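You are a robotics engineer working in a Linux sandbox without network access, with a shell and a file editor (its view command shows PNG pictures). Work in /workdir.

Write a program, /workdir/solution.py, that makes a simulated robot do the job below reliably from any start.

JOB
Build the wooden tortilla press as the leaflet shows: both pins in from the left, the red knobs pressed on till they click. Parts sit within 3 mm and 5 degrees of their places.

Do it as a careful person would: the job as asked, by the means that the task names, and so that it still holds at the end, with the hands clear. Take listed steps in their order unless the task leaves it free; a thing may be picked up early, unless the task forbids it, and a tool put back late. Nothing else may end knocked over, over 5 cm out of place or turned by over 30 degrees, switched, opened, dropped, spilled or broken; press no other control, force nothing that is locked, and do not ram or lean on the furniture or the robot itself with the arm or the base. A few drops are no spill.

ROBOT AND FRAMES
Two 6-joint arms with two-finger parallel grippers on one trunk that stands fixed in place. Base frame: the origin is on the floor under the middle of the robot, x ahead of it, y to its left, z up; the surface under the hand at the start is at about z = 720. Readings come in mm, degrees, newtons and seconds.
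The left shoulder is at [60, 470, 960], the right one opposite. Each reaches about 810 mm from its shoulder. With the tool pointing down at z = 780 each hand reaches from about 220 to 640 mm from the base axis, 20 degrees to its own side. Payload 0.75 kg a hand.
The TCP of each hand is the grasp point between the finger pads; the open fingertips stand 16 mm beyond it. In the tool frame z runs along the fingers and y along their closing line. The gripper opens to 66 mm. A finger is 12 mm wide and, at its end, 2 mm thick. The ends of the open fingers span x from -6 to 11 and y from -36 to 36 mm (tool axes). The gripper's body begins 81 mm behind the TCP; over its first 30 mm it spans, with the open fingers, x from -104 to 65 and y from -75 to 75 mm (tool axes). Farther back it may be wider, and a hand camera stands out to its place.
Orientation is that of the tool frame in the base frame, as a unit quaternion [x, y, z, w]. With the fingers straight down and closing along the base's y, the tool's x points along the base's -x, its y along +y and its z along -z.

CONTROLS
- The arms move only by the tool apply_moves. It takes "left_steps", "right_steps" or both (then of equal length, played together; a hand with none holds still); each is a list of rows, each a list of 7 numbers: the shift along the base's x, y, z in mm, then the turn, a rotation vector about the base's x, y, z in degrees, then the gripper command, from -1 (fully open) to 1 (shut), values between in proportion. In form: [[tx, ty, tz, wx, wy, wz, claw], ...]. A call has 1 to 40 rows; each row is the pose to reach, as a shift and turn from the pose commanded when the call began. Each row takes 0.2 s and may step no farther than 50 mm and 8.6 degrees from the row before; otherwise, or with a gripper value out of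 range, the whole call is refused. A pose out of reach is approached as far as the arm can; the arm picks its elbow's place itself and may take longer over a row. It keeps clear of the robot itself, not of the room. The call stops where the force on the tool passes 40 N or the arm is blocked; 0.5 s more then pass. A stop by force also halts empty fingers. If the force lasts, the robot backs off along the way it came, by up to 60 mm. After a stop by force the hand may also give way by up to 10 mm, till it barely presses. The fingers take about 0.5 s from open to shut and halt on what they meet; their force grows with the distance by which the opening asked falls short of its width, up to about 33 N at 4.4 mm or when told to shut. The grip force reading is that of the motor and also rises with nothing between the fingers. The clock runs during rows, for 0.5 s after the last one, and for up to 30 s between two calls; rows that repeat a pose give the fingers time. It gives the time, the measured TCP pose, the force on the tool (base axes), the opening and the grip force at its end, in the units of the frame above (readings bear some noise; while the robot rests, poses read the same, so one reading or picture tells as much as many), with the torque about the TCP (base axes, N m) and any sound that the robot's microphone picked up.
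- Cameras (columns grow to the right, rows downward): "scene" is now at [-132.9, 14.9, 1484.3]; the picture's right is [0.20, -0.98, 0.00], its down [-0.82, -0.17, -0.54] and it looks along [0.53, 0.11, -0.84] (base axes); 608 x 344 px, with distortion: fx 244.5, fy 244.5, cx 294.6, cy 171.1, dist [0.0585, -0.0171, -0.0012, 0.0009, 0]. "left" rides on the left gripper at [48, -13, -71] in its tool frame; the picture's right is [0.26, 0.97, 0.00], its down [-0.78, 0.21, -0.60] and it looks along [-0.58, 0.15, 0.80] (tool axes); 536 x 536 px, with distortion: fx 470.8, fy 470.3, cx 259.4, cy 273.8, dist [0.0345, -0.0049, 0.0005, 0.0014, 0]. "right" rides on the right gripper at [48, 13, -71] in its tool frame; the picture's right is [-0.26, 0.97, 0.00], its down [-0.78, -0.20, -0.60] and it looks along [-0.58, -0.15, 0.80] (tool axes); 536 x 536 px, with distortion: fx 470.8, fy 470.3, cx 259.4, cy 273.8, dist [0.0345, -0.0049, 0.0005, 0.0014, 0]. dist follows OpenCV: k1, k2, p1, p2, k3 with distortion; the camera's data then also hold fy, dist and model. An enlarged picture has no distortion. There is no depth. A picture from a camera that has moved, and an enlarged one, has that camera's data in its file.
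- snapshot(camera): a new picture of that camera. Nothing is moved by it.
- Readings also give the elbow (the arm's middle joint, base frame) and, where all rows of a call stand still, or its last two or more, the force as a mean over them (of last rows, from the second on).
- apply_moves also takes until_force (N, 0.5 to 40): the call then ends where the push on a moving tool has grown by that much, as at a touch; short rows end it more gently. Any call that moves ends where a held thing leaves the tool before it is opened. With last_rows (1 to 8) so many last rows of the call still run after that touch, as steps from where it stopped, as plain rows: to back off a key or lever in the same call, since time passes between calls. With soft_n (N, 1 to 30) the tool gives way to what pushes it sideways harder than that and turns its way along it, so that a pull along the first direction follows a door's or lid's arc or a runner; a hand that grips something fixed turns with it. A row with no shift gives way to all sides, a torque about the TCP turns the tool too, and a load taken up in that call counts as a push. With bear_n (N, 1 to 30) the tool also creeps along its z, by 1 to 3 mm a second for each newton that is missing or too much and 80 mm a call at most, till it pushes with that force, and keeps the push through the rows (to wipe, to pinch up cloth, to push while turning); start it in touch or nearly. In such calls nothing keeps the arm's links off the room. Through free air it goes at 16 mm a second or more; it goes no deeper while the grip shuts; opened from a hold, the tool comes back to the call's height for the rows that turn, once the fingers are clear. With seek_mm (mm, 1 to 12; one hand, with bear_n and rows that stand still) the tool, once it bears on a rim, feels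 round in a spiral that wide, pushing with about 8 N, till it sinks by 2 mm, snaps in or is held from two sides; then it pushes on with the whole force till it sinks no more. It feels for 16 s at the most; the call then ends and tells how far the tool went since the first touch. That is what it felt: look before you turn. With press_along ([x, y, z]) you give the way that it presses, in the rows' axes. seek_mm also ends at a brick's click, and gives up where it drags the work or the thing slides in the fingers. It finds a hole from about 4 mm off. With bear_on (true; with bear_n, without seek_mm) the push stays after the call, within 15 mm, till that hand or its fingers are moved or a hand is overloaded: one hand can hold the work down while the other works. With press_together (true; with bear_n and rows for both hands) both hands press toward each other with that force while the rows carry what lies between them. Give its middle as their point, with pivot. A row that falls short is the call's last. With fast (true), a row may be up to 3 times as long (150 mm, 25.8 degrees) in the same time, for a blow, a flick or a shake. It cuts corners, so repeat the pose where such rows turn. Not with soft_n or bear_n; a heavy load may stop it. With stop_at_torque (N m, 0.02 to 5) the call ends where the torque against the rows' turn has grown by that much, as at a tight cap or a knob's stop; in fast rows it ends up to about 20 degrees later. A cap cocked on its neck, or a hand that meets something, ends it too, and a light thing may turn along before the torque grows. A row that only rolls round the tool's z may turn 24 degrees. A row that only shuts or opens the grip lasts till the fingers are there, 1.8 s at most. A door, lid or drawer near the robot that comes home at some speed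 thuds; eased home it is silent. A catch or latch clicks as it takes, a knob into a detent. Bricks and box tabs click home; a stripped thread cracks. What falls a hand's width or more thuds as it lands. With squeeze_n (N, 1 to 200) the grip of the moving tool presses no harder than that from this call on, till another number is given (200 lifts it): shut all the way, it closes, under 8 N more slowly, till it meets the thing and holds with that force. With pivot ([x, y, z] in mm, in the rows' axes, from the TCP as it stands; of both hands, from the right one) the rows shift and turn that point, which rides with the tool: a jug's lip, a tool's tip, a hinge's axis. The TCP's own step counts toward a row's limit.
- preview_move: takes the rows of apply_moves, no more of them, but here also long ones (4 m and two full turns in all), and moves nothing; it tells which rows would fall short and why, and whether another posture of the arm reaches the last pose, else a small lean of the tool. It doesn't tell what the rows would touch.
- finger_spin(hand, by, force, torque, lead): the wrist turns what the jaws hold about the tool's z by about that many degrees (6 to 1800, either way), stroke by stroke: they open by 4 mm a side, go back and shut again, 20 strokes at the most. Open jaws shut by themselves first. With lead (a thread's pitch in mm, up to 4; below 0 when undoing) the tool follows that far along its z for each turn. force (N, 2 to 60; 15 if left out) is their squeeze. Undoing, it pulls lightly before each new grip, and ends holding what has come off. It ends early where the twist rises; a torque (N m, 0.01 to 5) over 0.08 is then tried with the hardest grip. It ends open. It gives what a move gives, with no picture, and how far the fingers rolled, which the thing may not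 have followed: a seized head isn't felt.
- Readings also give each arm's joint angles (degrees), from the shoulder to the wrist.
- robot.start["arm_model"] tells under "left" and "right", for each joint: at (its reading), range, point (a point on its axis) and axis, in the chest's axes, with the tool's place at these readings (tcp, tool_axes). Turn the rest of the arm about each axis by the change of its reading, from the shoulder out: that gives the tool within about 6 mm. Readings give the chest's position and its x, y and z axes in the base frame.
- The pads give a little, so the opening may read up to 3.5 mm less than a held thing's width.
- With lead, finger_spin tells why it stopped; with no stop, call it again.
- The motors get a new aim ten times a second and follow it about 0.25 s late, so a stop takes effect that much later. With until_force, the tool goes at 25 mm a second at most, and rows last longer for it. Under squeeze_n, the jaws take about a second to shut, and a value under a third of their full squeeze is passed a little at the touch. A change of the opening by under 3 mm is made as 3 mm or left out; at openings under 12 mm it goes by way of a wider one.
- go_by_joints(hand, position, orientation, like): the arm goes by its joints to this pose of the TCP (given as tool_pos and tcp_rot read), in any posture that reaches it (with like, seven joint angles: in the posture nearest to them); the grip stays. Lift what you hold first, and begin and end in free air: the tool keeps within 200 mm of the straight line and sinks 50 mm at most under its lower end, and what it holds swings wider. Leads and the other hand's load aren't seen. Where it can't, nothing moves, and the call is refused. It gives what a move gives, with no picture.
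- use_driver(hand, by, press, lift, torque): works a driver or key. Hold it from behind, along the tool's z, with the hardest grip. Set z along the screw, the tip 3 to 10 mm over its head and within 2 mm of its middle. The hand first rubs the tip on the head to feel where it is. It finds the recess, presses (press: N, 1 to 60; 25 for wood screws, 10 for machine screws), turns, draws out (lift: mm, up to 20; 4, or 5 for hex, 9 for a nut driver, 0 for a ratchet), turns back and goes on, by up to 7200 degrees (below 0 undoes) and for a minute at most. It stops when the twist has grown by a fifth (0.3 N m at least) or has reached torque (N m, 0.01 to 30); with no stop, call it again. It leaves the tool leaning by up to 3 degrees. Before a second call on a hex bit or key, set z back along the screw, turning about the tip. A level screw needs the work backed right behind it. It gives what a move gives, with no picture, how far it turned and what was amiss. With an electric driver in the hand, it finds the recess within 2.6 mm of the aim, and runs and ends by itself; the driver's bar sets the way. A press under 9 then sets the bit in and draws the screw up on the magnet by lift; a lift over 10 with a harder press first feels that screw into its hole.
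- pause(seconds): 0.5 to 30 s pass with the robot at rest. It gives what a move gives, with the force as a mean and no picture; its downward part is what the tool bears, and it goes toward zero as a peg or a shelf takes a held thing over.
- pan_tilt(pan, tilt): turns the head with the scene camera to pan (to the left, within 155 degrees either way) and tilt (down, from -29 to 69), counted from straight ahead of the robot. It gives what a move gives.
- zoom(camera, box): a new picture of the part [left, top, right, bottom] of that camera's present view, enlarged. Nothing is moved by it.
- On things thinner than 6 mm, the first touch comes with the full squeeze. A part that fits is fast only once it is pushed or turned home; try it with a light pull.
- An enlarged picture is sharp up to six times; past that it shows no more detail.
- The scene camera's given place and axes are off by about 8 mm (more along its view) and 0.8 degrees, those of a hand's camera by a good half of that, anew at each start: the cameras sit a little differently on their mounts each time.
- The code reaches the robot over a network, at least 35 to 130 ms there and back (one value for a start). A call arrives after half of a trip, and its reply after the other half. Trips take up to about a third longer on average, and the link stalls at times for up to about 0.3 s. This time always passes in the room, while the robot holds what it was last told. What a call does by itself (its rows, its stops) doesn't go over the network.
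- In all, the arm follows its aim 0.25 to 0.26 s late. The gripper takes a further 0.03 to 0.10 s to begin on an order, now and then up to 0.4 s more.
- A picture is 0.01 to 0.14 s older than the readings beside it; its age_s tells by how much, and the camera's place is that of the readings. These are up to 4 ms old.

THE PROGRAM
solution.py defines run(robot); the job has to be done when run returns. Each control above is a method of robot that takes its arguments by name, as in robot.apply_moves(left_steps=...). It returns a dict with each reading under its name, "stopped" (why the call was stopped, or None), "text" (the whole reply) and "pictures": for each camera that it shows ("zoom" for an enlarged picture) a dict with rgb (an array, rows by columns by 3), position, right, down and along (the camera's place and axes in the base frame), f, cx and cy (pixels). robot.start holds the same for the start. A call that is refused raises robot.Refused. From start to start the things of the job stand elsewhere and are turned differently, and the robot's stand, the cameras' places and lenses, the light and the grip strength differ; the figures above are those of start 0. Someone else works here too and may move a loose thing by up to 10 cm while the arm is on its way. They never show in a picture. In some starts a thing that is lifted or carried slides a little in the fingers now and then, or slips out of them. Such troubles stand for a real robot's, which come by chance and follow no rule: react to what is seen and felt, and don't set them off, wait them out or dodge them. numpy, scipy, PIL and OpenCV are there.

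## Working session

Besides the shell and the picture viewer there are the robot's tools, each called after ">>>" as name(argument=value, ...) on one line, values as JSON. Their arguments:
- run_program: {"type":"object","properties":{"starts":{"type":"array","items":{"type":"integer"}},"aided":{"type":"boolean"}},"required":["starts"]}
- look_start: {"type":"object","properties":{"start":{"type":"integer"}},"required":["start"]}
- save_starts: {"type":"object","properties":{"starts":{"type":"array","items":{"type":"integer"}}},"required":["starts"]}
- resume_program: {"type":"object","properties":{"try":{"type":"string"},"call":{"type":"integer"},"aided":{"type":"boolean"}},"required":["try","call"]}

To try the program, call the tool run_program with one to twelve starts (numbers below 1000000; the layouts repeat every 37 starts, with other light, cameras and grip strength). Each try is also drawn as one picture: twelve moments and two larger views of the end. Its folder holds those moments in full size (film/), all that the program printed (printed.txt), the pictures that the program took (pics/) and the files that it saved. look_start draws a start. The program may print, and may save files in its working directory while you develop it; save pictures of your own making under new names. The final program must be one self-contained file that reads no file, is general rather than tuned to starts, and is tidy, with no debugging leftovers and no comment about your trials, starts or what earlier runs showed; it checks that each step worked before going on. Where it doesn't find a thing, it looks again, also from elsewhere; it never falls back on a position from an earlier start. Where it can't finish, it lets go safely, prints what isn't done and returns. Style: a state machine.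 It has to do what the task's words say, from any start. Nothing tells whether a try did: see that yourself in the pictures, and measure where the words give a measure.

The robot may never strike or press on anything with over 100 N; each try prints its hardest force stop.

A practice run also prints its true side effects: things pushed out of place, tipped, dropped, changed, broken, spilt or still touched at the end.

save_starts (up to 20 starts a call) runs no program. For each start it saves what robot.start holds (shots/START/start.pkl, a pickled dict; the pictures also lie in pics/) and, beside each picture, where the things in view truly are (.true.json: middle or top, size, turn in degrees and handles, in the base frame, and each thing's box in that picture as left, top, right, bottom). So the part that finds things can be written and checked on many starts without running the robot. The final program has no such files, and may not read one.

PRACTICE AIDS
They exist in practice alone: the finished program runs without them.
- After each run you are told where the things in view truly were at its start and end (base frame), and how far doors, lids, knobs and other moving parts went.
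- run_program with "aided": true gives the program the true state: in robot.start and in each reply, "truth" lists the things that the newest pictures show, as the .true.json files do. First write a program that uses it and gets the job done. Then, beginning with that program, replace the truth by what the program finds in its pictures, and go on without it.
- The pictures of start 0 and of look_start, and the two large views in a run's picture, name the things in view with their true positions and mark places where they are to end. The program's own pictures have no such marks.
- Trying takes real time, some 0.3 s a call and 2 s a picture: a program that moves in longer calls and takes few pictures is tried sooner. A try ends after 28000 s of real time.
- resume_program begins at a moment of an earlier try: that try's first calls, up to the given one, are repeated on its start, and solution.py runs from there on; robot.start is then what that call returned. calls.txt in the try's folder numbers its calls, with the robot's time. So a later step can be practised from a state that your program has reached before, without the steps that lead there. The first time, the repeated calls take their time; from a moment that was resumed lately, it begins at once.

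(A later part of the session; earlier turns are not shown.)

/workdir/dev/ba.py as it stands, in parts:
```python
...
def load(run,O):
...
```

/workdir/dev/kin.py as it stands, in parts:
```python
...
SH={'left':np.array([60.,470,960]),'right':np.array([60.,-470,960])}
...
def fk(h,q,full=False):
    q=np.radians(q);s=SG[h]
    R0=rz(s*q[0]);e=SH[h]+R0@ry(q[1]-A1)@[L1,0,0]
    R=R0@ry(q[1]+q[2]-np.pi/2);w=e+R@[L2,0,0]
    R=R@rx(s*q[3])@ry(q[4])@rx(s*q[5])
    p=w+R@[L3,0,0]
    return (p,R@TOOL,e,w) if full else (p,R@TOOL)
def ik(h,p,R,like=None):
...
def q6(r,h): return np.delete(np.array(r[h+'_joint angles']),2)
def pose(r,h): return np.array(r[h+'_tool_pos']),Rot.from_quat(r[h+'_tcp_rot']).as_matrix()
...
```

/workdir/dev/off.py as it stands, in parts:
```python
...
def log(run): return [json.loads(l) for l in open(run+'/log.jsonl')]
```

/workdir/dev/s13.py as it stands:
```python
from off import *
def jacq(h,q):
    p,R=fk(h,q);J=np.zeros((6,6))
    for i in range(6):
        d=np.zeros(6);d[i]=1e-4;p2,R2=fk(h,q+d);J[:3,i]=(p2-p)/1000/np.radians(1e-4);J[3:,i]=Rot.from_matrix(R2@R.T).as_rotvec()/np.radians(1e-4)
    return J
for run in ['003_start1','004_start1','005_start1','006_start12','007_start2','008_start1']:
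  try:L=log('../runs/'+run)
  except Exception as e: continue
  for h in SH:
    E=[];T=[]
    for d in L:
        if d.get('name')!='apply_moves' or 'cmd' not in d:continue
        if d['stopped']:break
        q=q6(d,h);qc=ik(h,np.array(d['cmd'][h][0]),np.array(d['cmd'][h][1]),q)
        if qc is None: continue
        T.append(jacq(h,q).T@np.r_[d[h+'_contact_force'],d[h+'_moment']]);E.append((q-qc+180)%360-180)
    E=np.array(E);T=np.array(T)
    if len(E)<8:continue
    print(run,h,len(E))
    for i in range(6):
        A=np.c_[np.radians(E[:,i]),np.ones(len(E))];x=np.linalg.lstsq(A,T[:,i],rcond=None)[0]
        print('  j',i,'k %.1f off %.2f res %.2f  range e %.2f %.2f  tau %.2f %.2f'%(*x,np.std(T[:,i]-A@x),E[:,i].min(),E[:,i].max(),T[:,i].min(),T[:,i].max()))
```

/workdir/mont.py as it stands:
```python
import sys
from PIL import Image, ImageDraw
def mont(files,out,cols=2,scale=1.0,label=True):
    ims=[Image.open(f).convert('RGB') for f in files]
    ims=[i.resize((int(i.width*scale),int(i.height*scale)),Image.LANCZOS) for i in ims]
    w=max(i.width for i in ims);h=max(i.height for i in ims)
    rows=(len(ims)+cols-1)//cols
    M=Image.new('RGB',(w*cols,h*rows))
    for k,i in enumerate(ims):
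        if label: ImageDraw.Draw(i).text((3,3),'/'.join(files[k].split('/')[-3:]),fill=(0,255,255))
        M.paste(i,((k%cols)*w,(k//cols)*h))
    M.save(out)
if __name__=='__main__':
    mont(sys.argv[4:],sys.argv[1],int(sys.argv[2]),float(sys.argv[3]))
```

```bash
cd /workdir; cat dev/e4.py; cat shots/1/pics/*scene.true.json 2>/dev/null | head -c 1500; ls shots/1 shots/1/pics
```

```text
def run(robot):
    b=Bot(robot)
    for h in SH: b.cmd[h][1]=toolR(0,0)
    b.go('left',[350,450,980],toolR(0,0));b.go('right',[350,-450,980],toolR(0,0))
    b.head(0,55)
    b.at('scene',[585,10,740],300)
    # gripper seen from the head, side on and face on
    h='left';P=np.array([400,60,1000.])
    v=P+[0,60,0]-b.sc['position'];v/=np.linalg.norm(v)
    z=np.array([0,-1.,0]);z-=v*(z@v);z/=np.linalg.norm(z)
    x=np.cross(v,z)
    for X,Y,gs in((x,v,(-1,1)),(v,-x,(-1,0,1))):
        R=np.c_[X,Y,z]
        if R[2,0]>0: R=np.c_[-X,-Y,z]
        print(ik(h,P,R))
        b.go(h,P+[0,100,50],toolR(-90,80));b.go(h,P,R,hold=3)
        for g in gs:
            b.go(h,P,R,g=g,hold=4);b.at('scene',P-z*100,170);b.at('scene',P-z*40,100)
    b.go(h,[480,130,930],toolR(-30,10),g=-1,hold=3)
    for g in(-1,-.5,0,.3,.6,1): b.go(h,[480,130,930],toolR(-30,10),g=g,hold=4);b.zoom(h,[0,0,536,536])
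    b.go('left',[350,450,980],toolR(0,0))
    h='right';R=toolR(20,25)
    b.go(h,[440,-20,850],R,g=1);b.go(h,[440,-20,757],R,hold=3);b.at('scene',[470,0,750],100)
    for i in range(12):
        r=b.go(h,[445+5*i,-20,757],R,hold=1);print(r['right_tool_pos'],r['right_contact_force'])
        if r['stopped']:break
    b.at('scene',[585,10,740],300);b.at('scene',[470,0,750],100)
    b.path(h,[(b.cmd[h][0]+[-30,0,20],R)])
{"time_s": 0.0, "things": [{"name": "hinge block", "centre": [732.0, 252.0, 749.0], "size": [22.0, 32.0, 58.0], "yaw": -5.0, "tilt": 0, "foot_top_z": [720.0, 778.0], "box": [211, 111, 219, 125]}, {"name": "hinge block", "centre": [619.0, 305.0, 758.0], "size": [22.0, 32.0, 58.0], "yaw": -90.0, "tilt": 0, "foot_top_z": [729.0, 787.0], "box": [188, 129, 200, 145]}, {"name": "lever post", "centre": [551.0, 305.0, 776.0], "size": [30.0, 32.0, 94.0], "yaw": -90.0, "tilt": 0, "foot_top_z": [729.0, 823.0], "box": [180, 136, 196, 160]}, {"name": "lever post", "centre": [492.0, 264.0, 776.0], "size": [30.0, 32.0, 94.0], "yaw": 70.0, "tilt": 0, "foot_top_z": [729.0, 823.0], "box": [190, 149, 209, 173]}, {"name": "press lid", "centre": [586.0, -320.0, 753.0], "size": [170.0, 195.0, 48.0], "yaw": -90.0, "tilt": 0, "foot_top_z": [729.0, 777.0], "box": [342, 114, 401, 162]}, {"name": "pressure bar", "centre": [614.0, 436.0, 736.0], "size": [32.0, 104.0, 14.0], "yaw": -104.0, "tilt": 0, "foot_top_z": [729.0, 743.0], "box": [147, 137, 167, 159]}, {"name": "press lever", "centre": [586.0, -185.0, 741.0], "size": [24.0, 230.0, 24.0], "yaw": -90.0, "tilt": 0, "foot_top_z": [729.0, 753.0], "box": [324, 118, 341, 167]}, {"name": "steel pin", "centre": [625.0, 194.0, 745.0], "size": [22.0, 22.0, 112.0], "yaw": -2.0, "tilt": 90, "foot_top_z": [734.0, 756.0], "box": [211, 136, 242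, 142]}, {"name": "steel pin", "centre": [545.0, 194.0, 745.0], "size": [22.0, 22.0, 112.0], "yaw": -2.0, "tilt": 90, "foshots/1:
pics
start.pkl

shots/1/pics:
000_left.json
000_left.png
000_left.true.json
000_right.json
000_right.png
000_right.true.json
000_scene.json
000_scene.png
000_scene.true.json
```

```bash
cd /workdir/dev; cat >> s13.py <<'E'
print()
L=log('../runs/008_start1');h='right'
for d in L[-19:]:
    if d['name']!='apply_moves':continue
    q=q6(d,h);qc=ik(h,np.array(d['cmd'][h][0]),np.array(d['cmd'][h][1]),q)
    print(np.array(d[h+'_tool_pos']),'e',q-qc,'F',np.array(d[h+'_contact_force']),np.array(d[h+'_moment']),'tau',jacq(h,q).T@np.r_[d[h+'_contact_force'],d[h+'_moment']],d['stopped'])
print(q)
E
python3 s13.py | tail -18; cd ../runs/008_start1/pics; python3 /workdir/mont.py /workdir/m.png 2 1 011_zoom.png 012_zoom.png 020_zoom.png 021_zoom.png 024_zoom.png 028_zoom.png
```

```text
  j 4 k -192.6 off 2.94 res 0.57  range e -0.26 1.39  tau -2.54 4.55
  j 5 k -0.2 off -0.00 res 0.04  range e -0.89 -0.08  tau -0.11 0.05

[ 348.9 -449.4  980.8] e [-0.25  0.41 -0.59  0.5   1.19 -0.35] F [ 4.2  0.  -0.9] [-0.01  0.02  0.  ] tau [-0.09  0.37 -0.92 -0.06 -0.82  0.  ] None
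[ 348.9 -449.5  980.9] e [-0.25  0.41 -0.59  0.5   1.19 -0.35] F [ 3.2  0.6 -0.1] [-0.05  0.03  0.  ] tau [ 0.11  0.13 -0.86  0.03 -0.61  0.  ] None
[ 348.9 -449.4  981. ] e [-0.25  0.31 -0.59  0.5   1.19 -0.35] F [ 3.8  1.  -1. ] [-0.04  0.02  0.01] tau [ 0.22  0.39 -0.79  0.11 -0.75 -0.01] None
[436.8 -24.1 849.4] e [-0.07 -0.64  1.18  0.6   0.   -0.79] F [-11.4 -18.    1.7] [ 0.32 -0.05  0.09] tau [-1.6   1.08  5.55  0.25  3.59  0.03] None
[439.5 -21.6 760.4] e [-0.17 -0.59  0.46  0.67  0.24 -0.89] F [1.4 0.3 5.3] [-0.25  0.18 -0.13] tau [-0.64 -3.01 -1.75 -0.27 -0.09  0.05] None
[440.5 -22.2 757.1] e [ 0.18 -0.7   1.14  0.49 -0.03 -0.77] F [-11.6 -16.7   5.6] [ 0.24 -0.18  0.12] tau [-1.03  0.53  5.02  0.2   3.12 -0.04] None
[445.6 -22.5 756.9] e [ 0.12 -0.73  1.24  0.51 -0.11 -0.75] F [-13.6 -16.7   4.6] [ 0.24 -0.19  0.11] tau [-0.24  1.34  5.69  0.42  3.31 -0.03] None
[450.4 -23.1 756.9] e [ 0.06 -0.78  1.37  0.43 -0.22 -0.64] F [-13.2 -16.5   5.5] [ 0.23 -0.14  0.09] tau [-0.46  0.76  5.25  0.36  3.24 -0.01] None
[454.9 -23.  757.2] e [ 0.09 -0.84  1.53  0.45 -0.14 -0.64] F [-14.  -17.8   4.9] [ 0.24 -0.18  0.11] tau [-0.67  1.39  5.88  0.34  3.54 -0.03] None
[457.8 -22.3 755.7] e [ 0.32 -0.82  1.63  0.58 -0.09 -0.74] F [-15.4 -17.6   5.4] [ 0.17 -0.15  0.09] tau [-0.01  1.31  5.98  0.46  3.67 -0.04] None
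[458.8 -20.7 754.1] e [ 0.64 -0.81  1.86  0.61 -0.26 -0.46] F [-18.1 -18.2   5.4] [ 0.15 -0.15  0.15] tau [ 1.02  1.78  6.67  0.66  3.97 -0.1 ] None
[458.9 -17.2 754.4] e [ 1.16 -0.93  2.13  0.95 -0.25 -0.08] F [-23.7 -19.9   6.5] [ 0.19 -0.24  0.16] tau [ 2.96  2.01  7.77  1.09  4.55 -0.11] None
[458.  -14.9 754. ] e [ 1.67 -1.16  2.44  1.19  0.14  0.3 ] F [ 5.5  8.8 -1.2] [-0.08  0.11 -0.06] tau [ 0.94 -1.27 -2.94  0.01 -1.76  0.04] stopped in row 2 (right hand): the force on the tool passed its limit at 40 N (the readings are from after the stop); the commanded pose is now the measured one
[429.  -19.6 758.8] e [ 1.42  0.94  1.16  1.54  0.64 -0.01] F [12.8 18.5 -7.6] [-0.25  0.22 -0.13] tau [ 0.93  0.23 -5.12 -0.14 -3.49  0.06] None
[ 55.   50.   72.9 -19.8  40.6  47.7]
```

View /workdir/m.png

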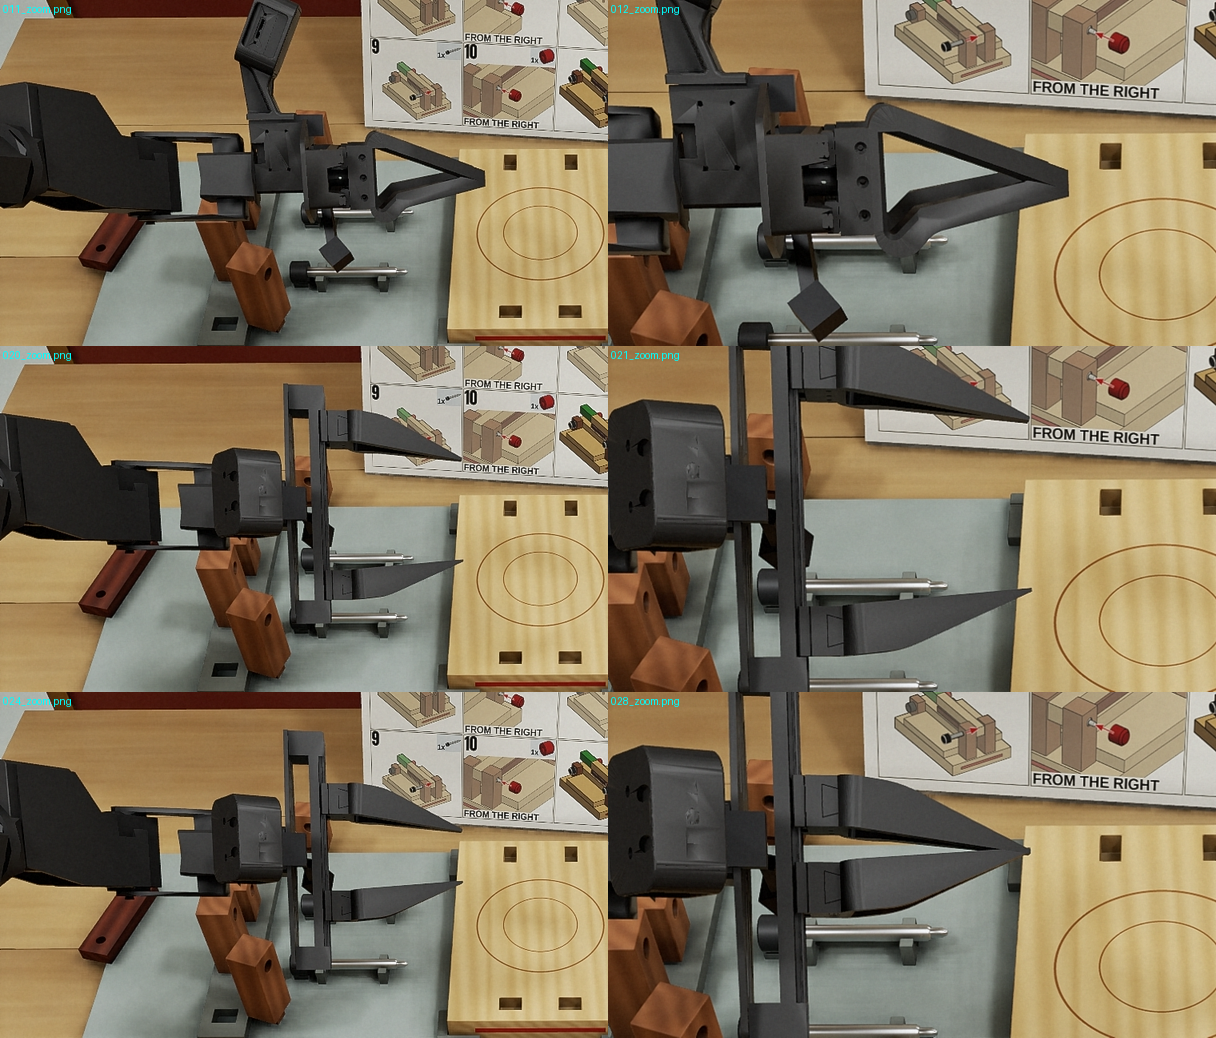

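```bash
cd /workdir/runs/008_start1/pics; python3 /workdir/mont.py /workdir/m.png 3 0.9 032_zoom.png 037_zoom.png 039_zoom.png 044_zoom.png /workdir/shots/3/pics/000_right.png /workdir/shots/4/pics/000_right.png; python3 - <<'E'
import cv2,numpy as np
a=cv2.imread('012_zoom.png')[120:250,330:480];b=cv2.imread('028_zoom.png')[95:225,290:440];c=cv2.imread('021_zoom.png')[190:320,290:440]
cv2.imwrite('/workdir/m1.png',cv2.resize(np.hstack([a,b,c]),None,fx=3.2,fy=3.2,interpolation=cv2.INTER_CUBIC))
E
```

```text
(no output)
```

View /workdir/m.png

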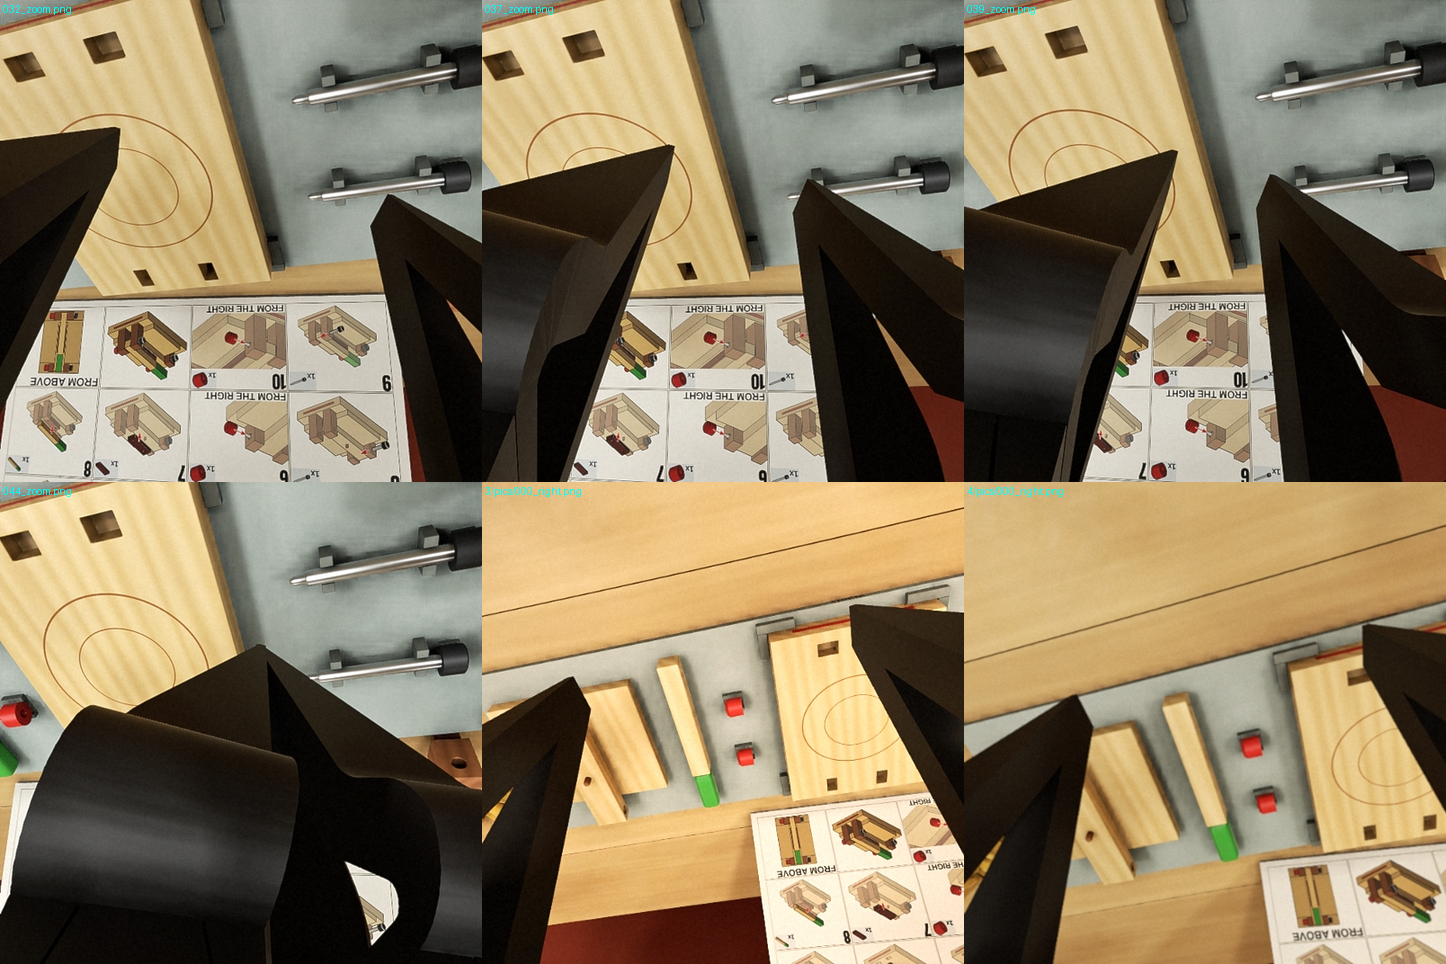

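View /workdir/m1.png

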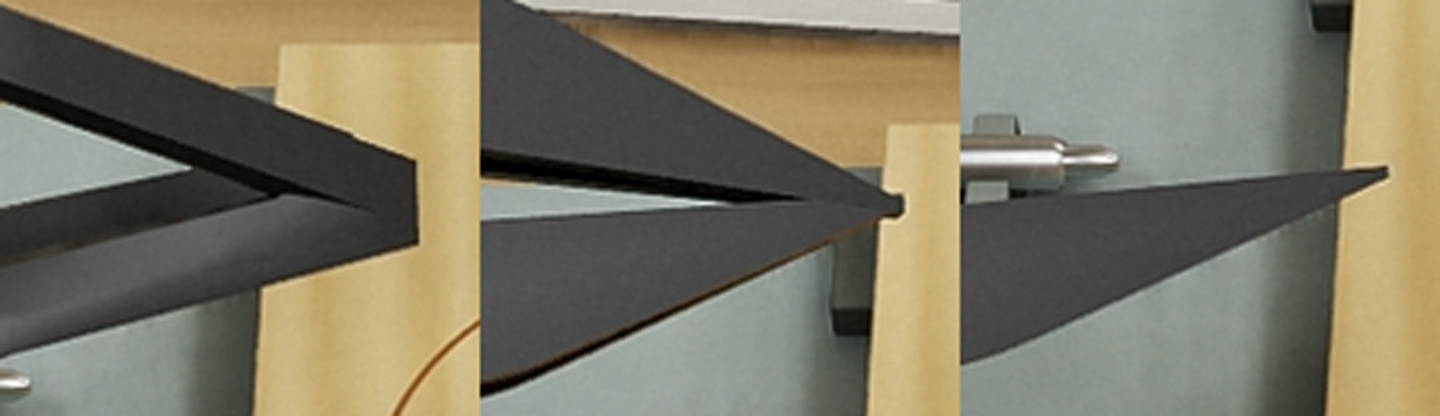

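```bash
cd /workdir/dev; df -h /workdir | tail -1; python3 - <<'E'
from off import *
import pickle,sys
s=pickle.load(open('../shots/0/start.pkl','rb'))
print([k for k in s]);m=s['arm_model']['left'];print(m if not isinstance(m,dict) else {k:v for k,v in m.items()})
print({k:(v if k!='rgb' else v.shape) for k,v in s['pictures']['left'].items()})
for i in range(20):
    s=pickle.load(open('../shots/%d/start.pkl'%i,'rb'))
    o=[np.linalg.norm(fk(h,q6(s,h))[0]-pose(s,h)[0]).round(1) for h in SH]
    t=json.load(open('../shots/%d/pics/000_scene.true.json'%i))['things']
    b=[x for x in t if x['name']=='press base'][0]['centre']
    print(i,*o,s['chest position'],s['left_tool_pos'],s['right_tool_pos'],b[:2],[(x['name'][:7],*[int(a) for a in x['centre']],int(x['yaw']),x['tilt']) for x in t if x['name'] in('hinge block','lever post','pressure bar') and abs(x['centre'][1]-b[1]-295)>1])
import ba,shape
R,D=pickle.load(open('../R3.pkl','rb'))[:2];print({k:round(float(v),2) for k,v in D.items()})
print(open('../runs/008_start1/pics/032_zoom.json').read());print(open('../runs/008_start1/pics/012_zoom.json').read());print(open('../runs/008_start1/pics/005_scene.json').read())
E
```

```text
/dev/vda        252G  2.2G   79G   3% /
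['stopped', 'text', 't', 'left_tool_pos', 'left_tcp_rot', 'left_contact_force', 'left_moment', 'left_finger_gap', 'left_grip_force', 'left_joint angles', 'left_elbow', 'right_tool_pos', 'right_tcp_rot', 'right_contact_force', 'right_moment', 'right_finger_gap', 'right_grip_force', 'right_joint angles', 'right_elbow', 'chest position', 'chest axes', 'head pan, tilt', 'pictures', 'arm_model']
{'at': [-44.03, 2.25, 0.0, 90.75, -0.02, 89.04, -44.04], 'range': [[-175.0, 175.0], [-104.0, 70.0], [0.0, 0.0], [2.0, 178.0], [-175.0, 175.0], [-105.0, 126.0], [-175.0, 175.0]], 'point': [[60.0, 470.0, -48.0], [60.0, 470.0, 0.0], [60.0, 470.0, 0.0], [111.2, 519.5, 297.4], [254.9, 658.3, 287.0], [326.7, 727.7, 281.7], [323.9, 725.2, 177.0]], 'axis': [[0.0, 0.0, -1.0], [-0.695, 0.719, 0.0], [0.0, 0.0, 0.0], [-0.695, 0.719, 0.0], [-0.718, -0.694, 0.0524], [-0.695, 0.719, 0.0004], [0.0259, 0.0244, 0.9994]], 'slides': [False, False, False, False, False, False, False], 'tcp': [321.6, 722.9, 82.1], 'tool_axes': [[-0.9997, -0.0003, 0.0251], [-0.0009, 0.9997, -0.0244], [-0.0251, -0.0244, -0.9994]]}
{'position': array([ 275.8,  711.6, 1114. ]), 'right': array([-0.26,  0.97, -0.02]), 'down': array([0.79, 0.22, 0.57]), 'along': array([ 0.56,  0.13, -0.82]), 'f': 470.8, 'cx': 259.4, 'cy': 273.8, 'fy': 470.3, 'dist': array([ 0.03, -0.  ,  0.  ,  0.  ,  0.  ]), 'model': 'radial', 'age_s': 0.047, 'rgb': (536, 536, 3)}
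0 0.3 0.4 [-0.1, -0.2, 960.1] [321.6, 722.9, 1042.2] [396.4, -131.9, 972.2] [585.0, 10.0] [('hinge b', 714, 270, 758, 37, 0), ('lever p', 503, 222, 776, -96, 0), ('pressur', 646, 423, 736, -21, 0)]
1 0.3 0.5 [0.1, 0.0, 959.9] [392.4, 223.9, 977.8] [316.6, -159.5, 1047.0] [585.0, 10.0] [('hinge b', 732, 252, 749, -5, 0), ('lever p', 492, 264, 776, 70, 0), ('pressur', 614, 436, 736, -104, 0)]
2 0.6 0.4 [0.0, -0.1, 960.1] [368.1, 198.9, 1043.2] [371.8, -191.4, 994.6] [535.0, -40.0] [('hinge b', 649, 407, 749, -74, 0), ('pressur', 459, 342, 736, 126, 0)]
3 0.6 0.3 [0.0, -0.1, 960.0] [308.3, 732.7, 971.1] [266.4, -114.6, 1075.2] [535.0, 10.0] [('hinge b', 668, 347, 758, -157, 0), ('pressur', 532, 444, 735, -42, 10)]
4 0.3 0.7 [-0.2, 0.1, 959.9] [307.8, 737.3, 1052.9] [336.8, -109.1, 1021.4] [585.0, 10.0] [('hinge b', 599, 404, 758, 162, 0), ('hinge b', 487, 223, 758, 122, 0), ('pressur', 679, 388, 736, 142, 0)]
5 0.4 0.5 [-0.2, -0.0, 960.0] [263.0, 122.5, 1073.6] [321.6, -149.4, 1030.6] [535.0, -40.0] [('hinge b', 724, 368, 731, 38, 90), ('pressur', 506, 409, 732, -82, 12)]
6 0.4 0.4 [0.0, -0.2, 960.0] [349.4, 230.5, 1067.5] [343.2, -87.1, 999.1] [535.0, 10.0] [('hinge b', 497, 414, 758, 156, 0), ('lever p', 435, 246, 776, 0, 0), ('pressur', 589, 418, 736, -130, 0)]
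7 0.5 0.3 [0.1, -0.1, 960.0] [337.1, 109.5, 1048.3] [383.8, -165.7, 986.9] [535.0, -40.0] [('hinge b', 660, 365, 758, -16, 0), ('pressur', 488, 385, 736, 64, 0)]
8 0.4 0.6 [-0.1, -0.0, 960.1] [315.0, 731.1, 1067.3] [377.2, -181.6, 1006.8] [585.0, 10.0] [('hinge b', 731, 300, 749, 24, 0), ('lever p', 485, 223, 776, 137, 0), ('pressur', 698, 377, 736, 57, 0)]
9 0.3 0.3 [-0.1, -0.1, 960.1] [366.9, 201.2, 1042.9] [281.9, -66.9, 1070.1] [585.0, 10.0] [('hinge b', 599, 434, 758, -93, 0), ('hinge b', 584, 223, 758, -7, 0), ('pressur', 667, 415, 736, 163, 0)]
10 0.7 0.5 [0.0, -0.1, 960.0] [331.9, 712.0, 1041.0] [322.5, -146.6, 1048.9] [585.0, -40.0] [('hinge b', 713, 319, 758, 78, 0), ('pressur', 647, 382, 736, 14, 0)]
11 0.3 0.5 [-0.1, 0.2, 959.9] [411.7, 233.4, 974.3] [277.3, -84.4, 1053.0] [585.0, 10.0] [('hinge b', 718, 349, 758, -137, 0), ('lever p', 490, 223, 776, 5, 0), ('pressur', 540, 455, 734, 43, 8)]
12 0.4 0.4 [0.1, -0.1, 960.0] [367.6, 199.2, 984.2] [331.8, -123.3, 1004.6] [535.0, -40.0] [('hinge b', 589, 453, 731, -103, 90), ('pressur', 462, 342, 736, 63, 0)]Traceback (most recent call last):
  File "<stdin>", line 10, in <module>
IndexError: list index out of range
```

```bash
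cd /workdir/dev; python3 - <<'E'
from off import *
import pickle,sys
for i in range(13,20):
    t=json.load(open('../shots/%d/pics/000_scene.true.json'%i))['things']
    b=[x for x in t if x['name'] in('press base','tortilla press board')][0]['centre']
    print(i,b[:2],[(x['name'][:7],*[int(a) for a in x['centre']],int(x['yaw']),x['tilt']) for x in t if x['name'] in('hinge block','lever post','pressure bar') and abs(x['centre'][1]-b[1]-295)>1])
print([(x['name'],x['centre'],x['size']) for x in t if x['name'] not in('hinge block','lever post','pressure bar')])
import ba,shape
R,D=pickle.load(open('../R3.pkl','rb'))[:2];print({k:round(float(v),2) for k,v in D.items()})
print(open('../runs/008_start1/pics/032_zoom.json').read());print(open('../runs/008_start1/pics/012_zoom.json').read());print(open('../runs/008_start1/pics/005_scene.json').read())
E
ls ../runs/005_start1/pics ../runs/006_start12/pics | grep png | tr '\n' ' '
```

```text
000_left.png 000_right.png 000_scene.png 003_left.png 006_left.png 008_left.png 010_left.png 013_left.png 015_left.png 017_left.png 020_left.png 022_left.png 024_left.png 027_right.png 029_right.png 032_right.png 034_right.png 036_right.png 039_right.png 041_right.png 043_right.png 046_right.png 048_right.png 051_right.png 053_right.png 054_zoom.png 055_zoom.png 056_zoom.png 057_zoom.png 058_zoom.png 059_zoom.png 060_zoom.png 061_zoom.png 062_zoom.png 063_zoom.png 000_left.png 000_right.png 000_scene.png 005_scene.png 006_zoom.png 007_zoom.png 008_zoom.png 009_zoom.png 010_zoom.png 011_zoom.png 013_zoom.png 014_zoom.png 017_zoom.png 018_zoom.png 020_zoom.png 021_zoom.png 025_zoom.png 026_zoom.png 029_zoom.png 030_zoom.png 032_zoom.png 033_zoom.png 035_zoom.png 036_zoom.png 042_zoom.png 045_zoom.png 046_zoom.png 048_zoom.png 049_zoom.png 052_zoom.png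 054_zoom.png 055_zoom.png 059_right.png 060_left.png 061_zoom.png 064_right.png 065_left.png 066_zoom.png 068_right.png 069_zoom.png Traceback (most recent call last):
  File "<stdin>", line 5, in <module>
IndexError: list index out of range
```

```bash
cd /workdir/dev; python3 - <<'E'
from off import *
import pickle,sys
for i in range(13,20):
    t=json.load(open('../shots/%d/pics/000_scene.true.json'%i))['things']
    b=[x['centre'] for x in t if x['name'] in('press base','tortilla press board')]
    print(i,b[:1],[(x['name'][:7],*[int(a) for a in x['centre']],int(x['yaw']),x['tilt']) for x in t if x['name'] in('hinge block','lever post','pressure bar') and abs(x['yaw']+90)>1])
print([(x['name'],x['centre'],x['size']) for x in t if x['name'] not in('hinge block','lever post','pressure bar')])
import ba,shape
R,D=pickle.load(open('../R3.pkl','rb'))[:2];print({k:round(float(v),2) for k,v in D.items()})
print(open('../runs/008_start1/pics/032_zoom.json').read());print(open('../runs/008_start1/pics/012_zoom.json').read());print(open('../runs/008_start1/pics/005_scene.json').read())
E
cd ../runs/006_start12/pics; python3 /workdir/mont.py /workdir/m.png 3 0.9 018_zoom.png 021_zoom.png 026_zoom.png 030_zoom.png 036_zoom.png 046_zoom.png 049_zoom.png 052_zoom.png 055_zoom.png
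```

```text
13 [] [('hinge b', 698, 364, 758, 85, 0), ('lever p', 486, 237, 776, -15, 0), ('pressur', 575, 418, 736, -144, 0)]
14 [[585.0, 10.0, 743.0]] [('hinge b', 704, 239, 758, 135, 0), ('lever p', 505, 230, 776, 8, 0), ('pressur', 656, 358, 736, 87, 0)]
15 [[535.0, -40.0, 743.0]] [('pressur', 582, 388, 736, 15, 0)]
16 [[535.0, 10.0, 743.0]] [('hinge b', 474, 437, 758, -107, 0), ('pressur', 618, 454, 734, 142, 8)]
17 [[585.0, 10.0, 743.0]] [('hinge b', 677, 370, 758, 67, 0), ('lever p', 500, 236, 776, 75, 0), ('pressur', 508, 428, 736, 106, 0)]
18 [[535.0, -40.0, 743.0]] [('hinge b', 583, 446, 731, 63, 90), ('pressur', 479, 391, 736, 10, 10)]
19 [[535.0, 10.0, 743.0]] [('hinge b', 629, 400, 758, 68, 0), ('lever p', 443, 224, 776, -47, 0), ('pressur', 505, 428, 736, 162, 0)]
[('press lid', [535.0, -320.0, 753.0], [170.0, 195.0, 48.0]), ('press lever', [536.0, -185.0, 741.0], [24.0, 230.0, 24.0]), ('steel pin', [575.0, 194.0, 745.0], [22.0, 22.0, 112.0]), ('steel pin', [495.0, 194.0, 745.0], [22.0, 22.0, 112.0]), ('red knob', [575.0, -126.0, 743.0], [22.0, 22.0, 19.0]), ('red knob', [495.0, -126.0, 743.0], [22.0, 22.0, 19.0]), ('press base', [535.0, 10.0, 743.0], [170.0, 240.0, 28.0]), ('tortilla press board', [535.0, 10.0, 733.0], [860.0, 270.0, 26.0])]
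{'rb': 1.22, 'bh': 44.26, 'bhz': 28.18, 'bhr': 5.74, 'tl': 13.76, 'tx': 11.0, 'ty': 6.05, 'ph': 80.22, 'phz': 64.9, 'phr': 5.67, 'ptx': 7.0, 'pty': 10.0, 'lx0': -97.49, 'lx1': 66.6, 'lz': 17.48, 'rx0': -89.33, 'rx1': 97.79, 'rz': 37.7, 'rw': 20.08, 'lhx': 84.13, 'lhz': 28.25, 'lhr': 5.45, 'pg0': -59.94, 'pg1': 10.03, 'pgr': 3.76, 'pgz': 47.94, 'rl': 1.72, 'vx': 49.33, 'vhx': -100.95, 'vhr': 6.12, 'gw': 11.77, 'gr': 7.0, 'rv': 1.88, 'bx': 34.97, 'bhr2': 4.58, 'rr': 1.19, 'hr': 11.0, 'hl': 14.0, 'sr': 5.0, 'sl': 86.0, 'tr': 3.0, 'tpl': 93.0, 'kr': 10.72, 'kl': 15.99, 'kc': 19.09, 'kcr': 7.95, 'khr': 4.18, 'c1': 62.0, 'c2': 36.0, 'cz': 757.3, 'st': 60.02, 'sz0': 740.49, 'sz1': 746.31, 'bz': 736.83, 'bx0': 120.93, 'bx1': 130.75, 'by0': 86.16, 'by1': 95.77, 'bxl': 90.83, 'byl': 56.1, 'rkz': 741.11, 'rkx': 124.99, 'rky': 21.85}
{"position": [420.3, 156.0, 999.9], "right": [0.1908, 0.9788, -0.0742], "down": [0.7027, -0.0834, 0.7066], "along": [0.6854, -0.187, -0.7037], "f": 475.2, "cx": 260.1, "cy": 273.8, "age_s": 0.04}
{"position": [-128.9, -0.0, 1487.1], "right": [0.0, -1.0, 0.0], "down": [-0.819, 0.0, -0.5739], "along": [0.5739, 0.0, -0.819], "f": 1726.4, "cx": 549.7, "cy": 548.9, "age_s": 0.026}
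{"position": [-128.9, -0.0, 1487.1], "right": [0.0, -1.0, 0.0], "down": [-0.8189, 0.0, -0.5739], "along": [0.5739, 0.0, -0.8189], "f": 282.5, "cx": 294.6, "cy": 171.1, "fy": 282.5, "dist": [0.0585, -0.0171, -0.0012, 0.0009, 0], "model": "radial", "age_s": 0.023}
```

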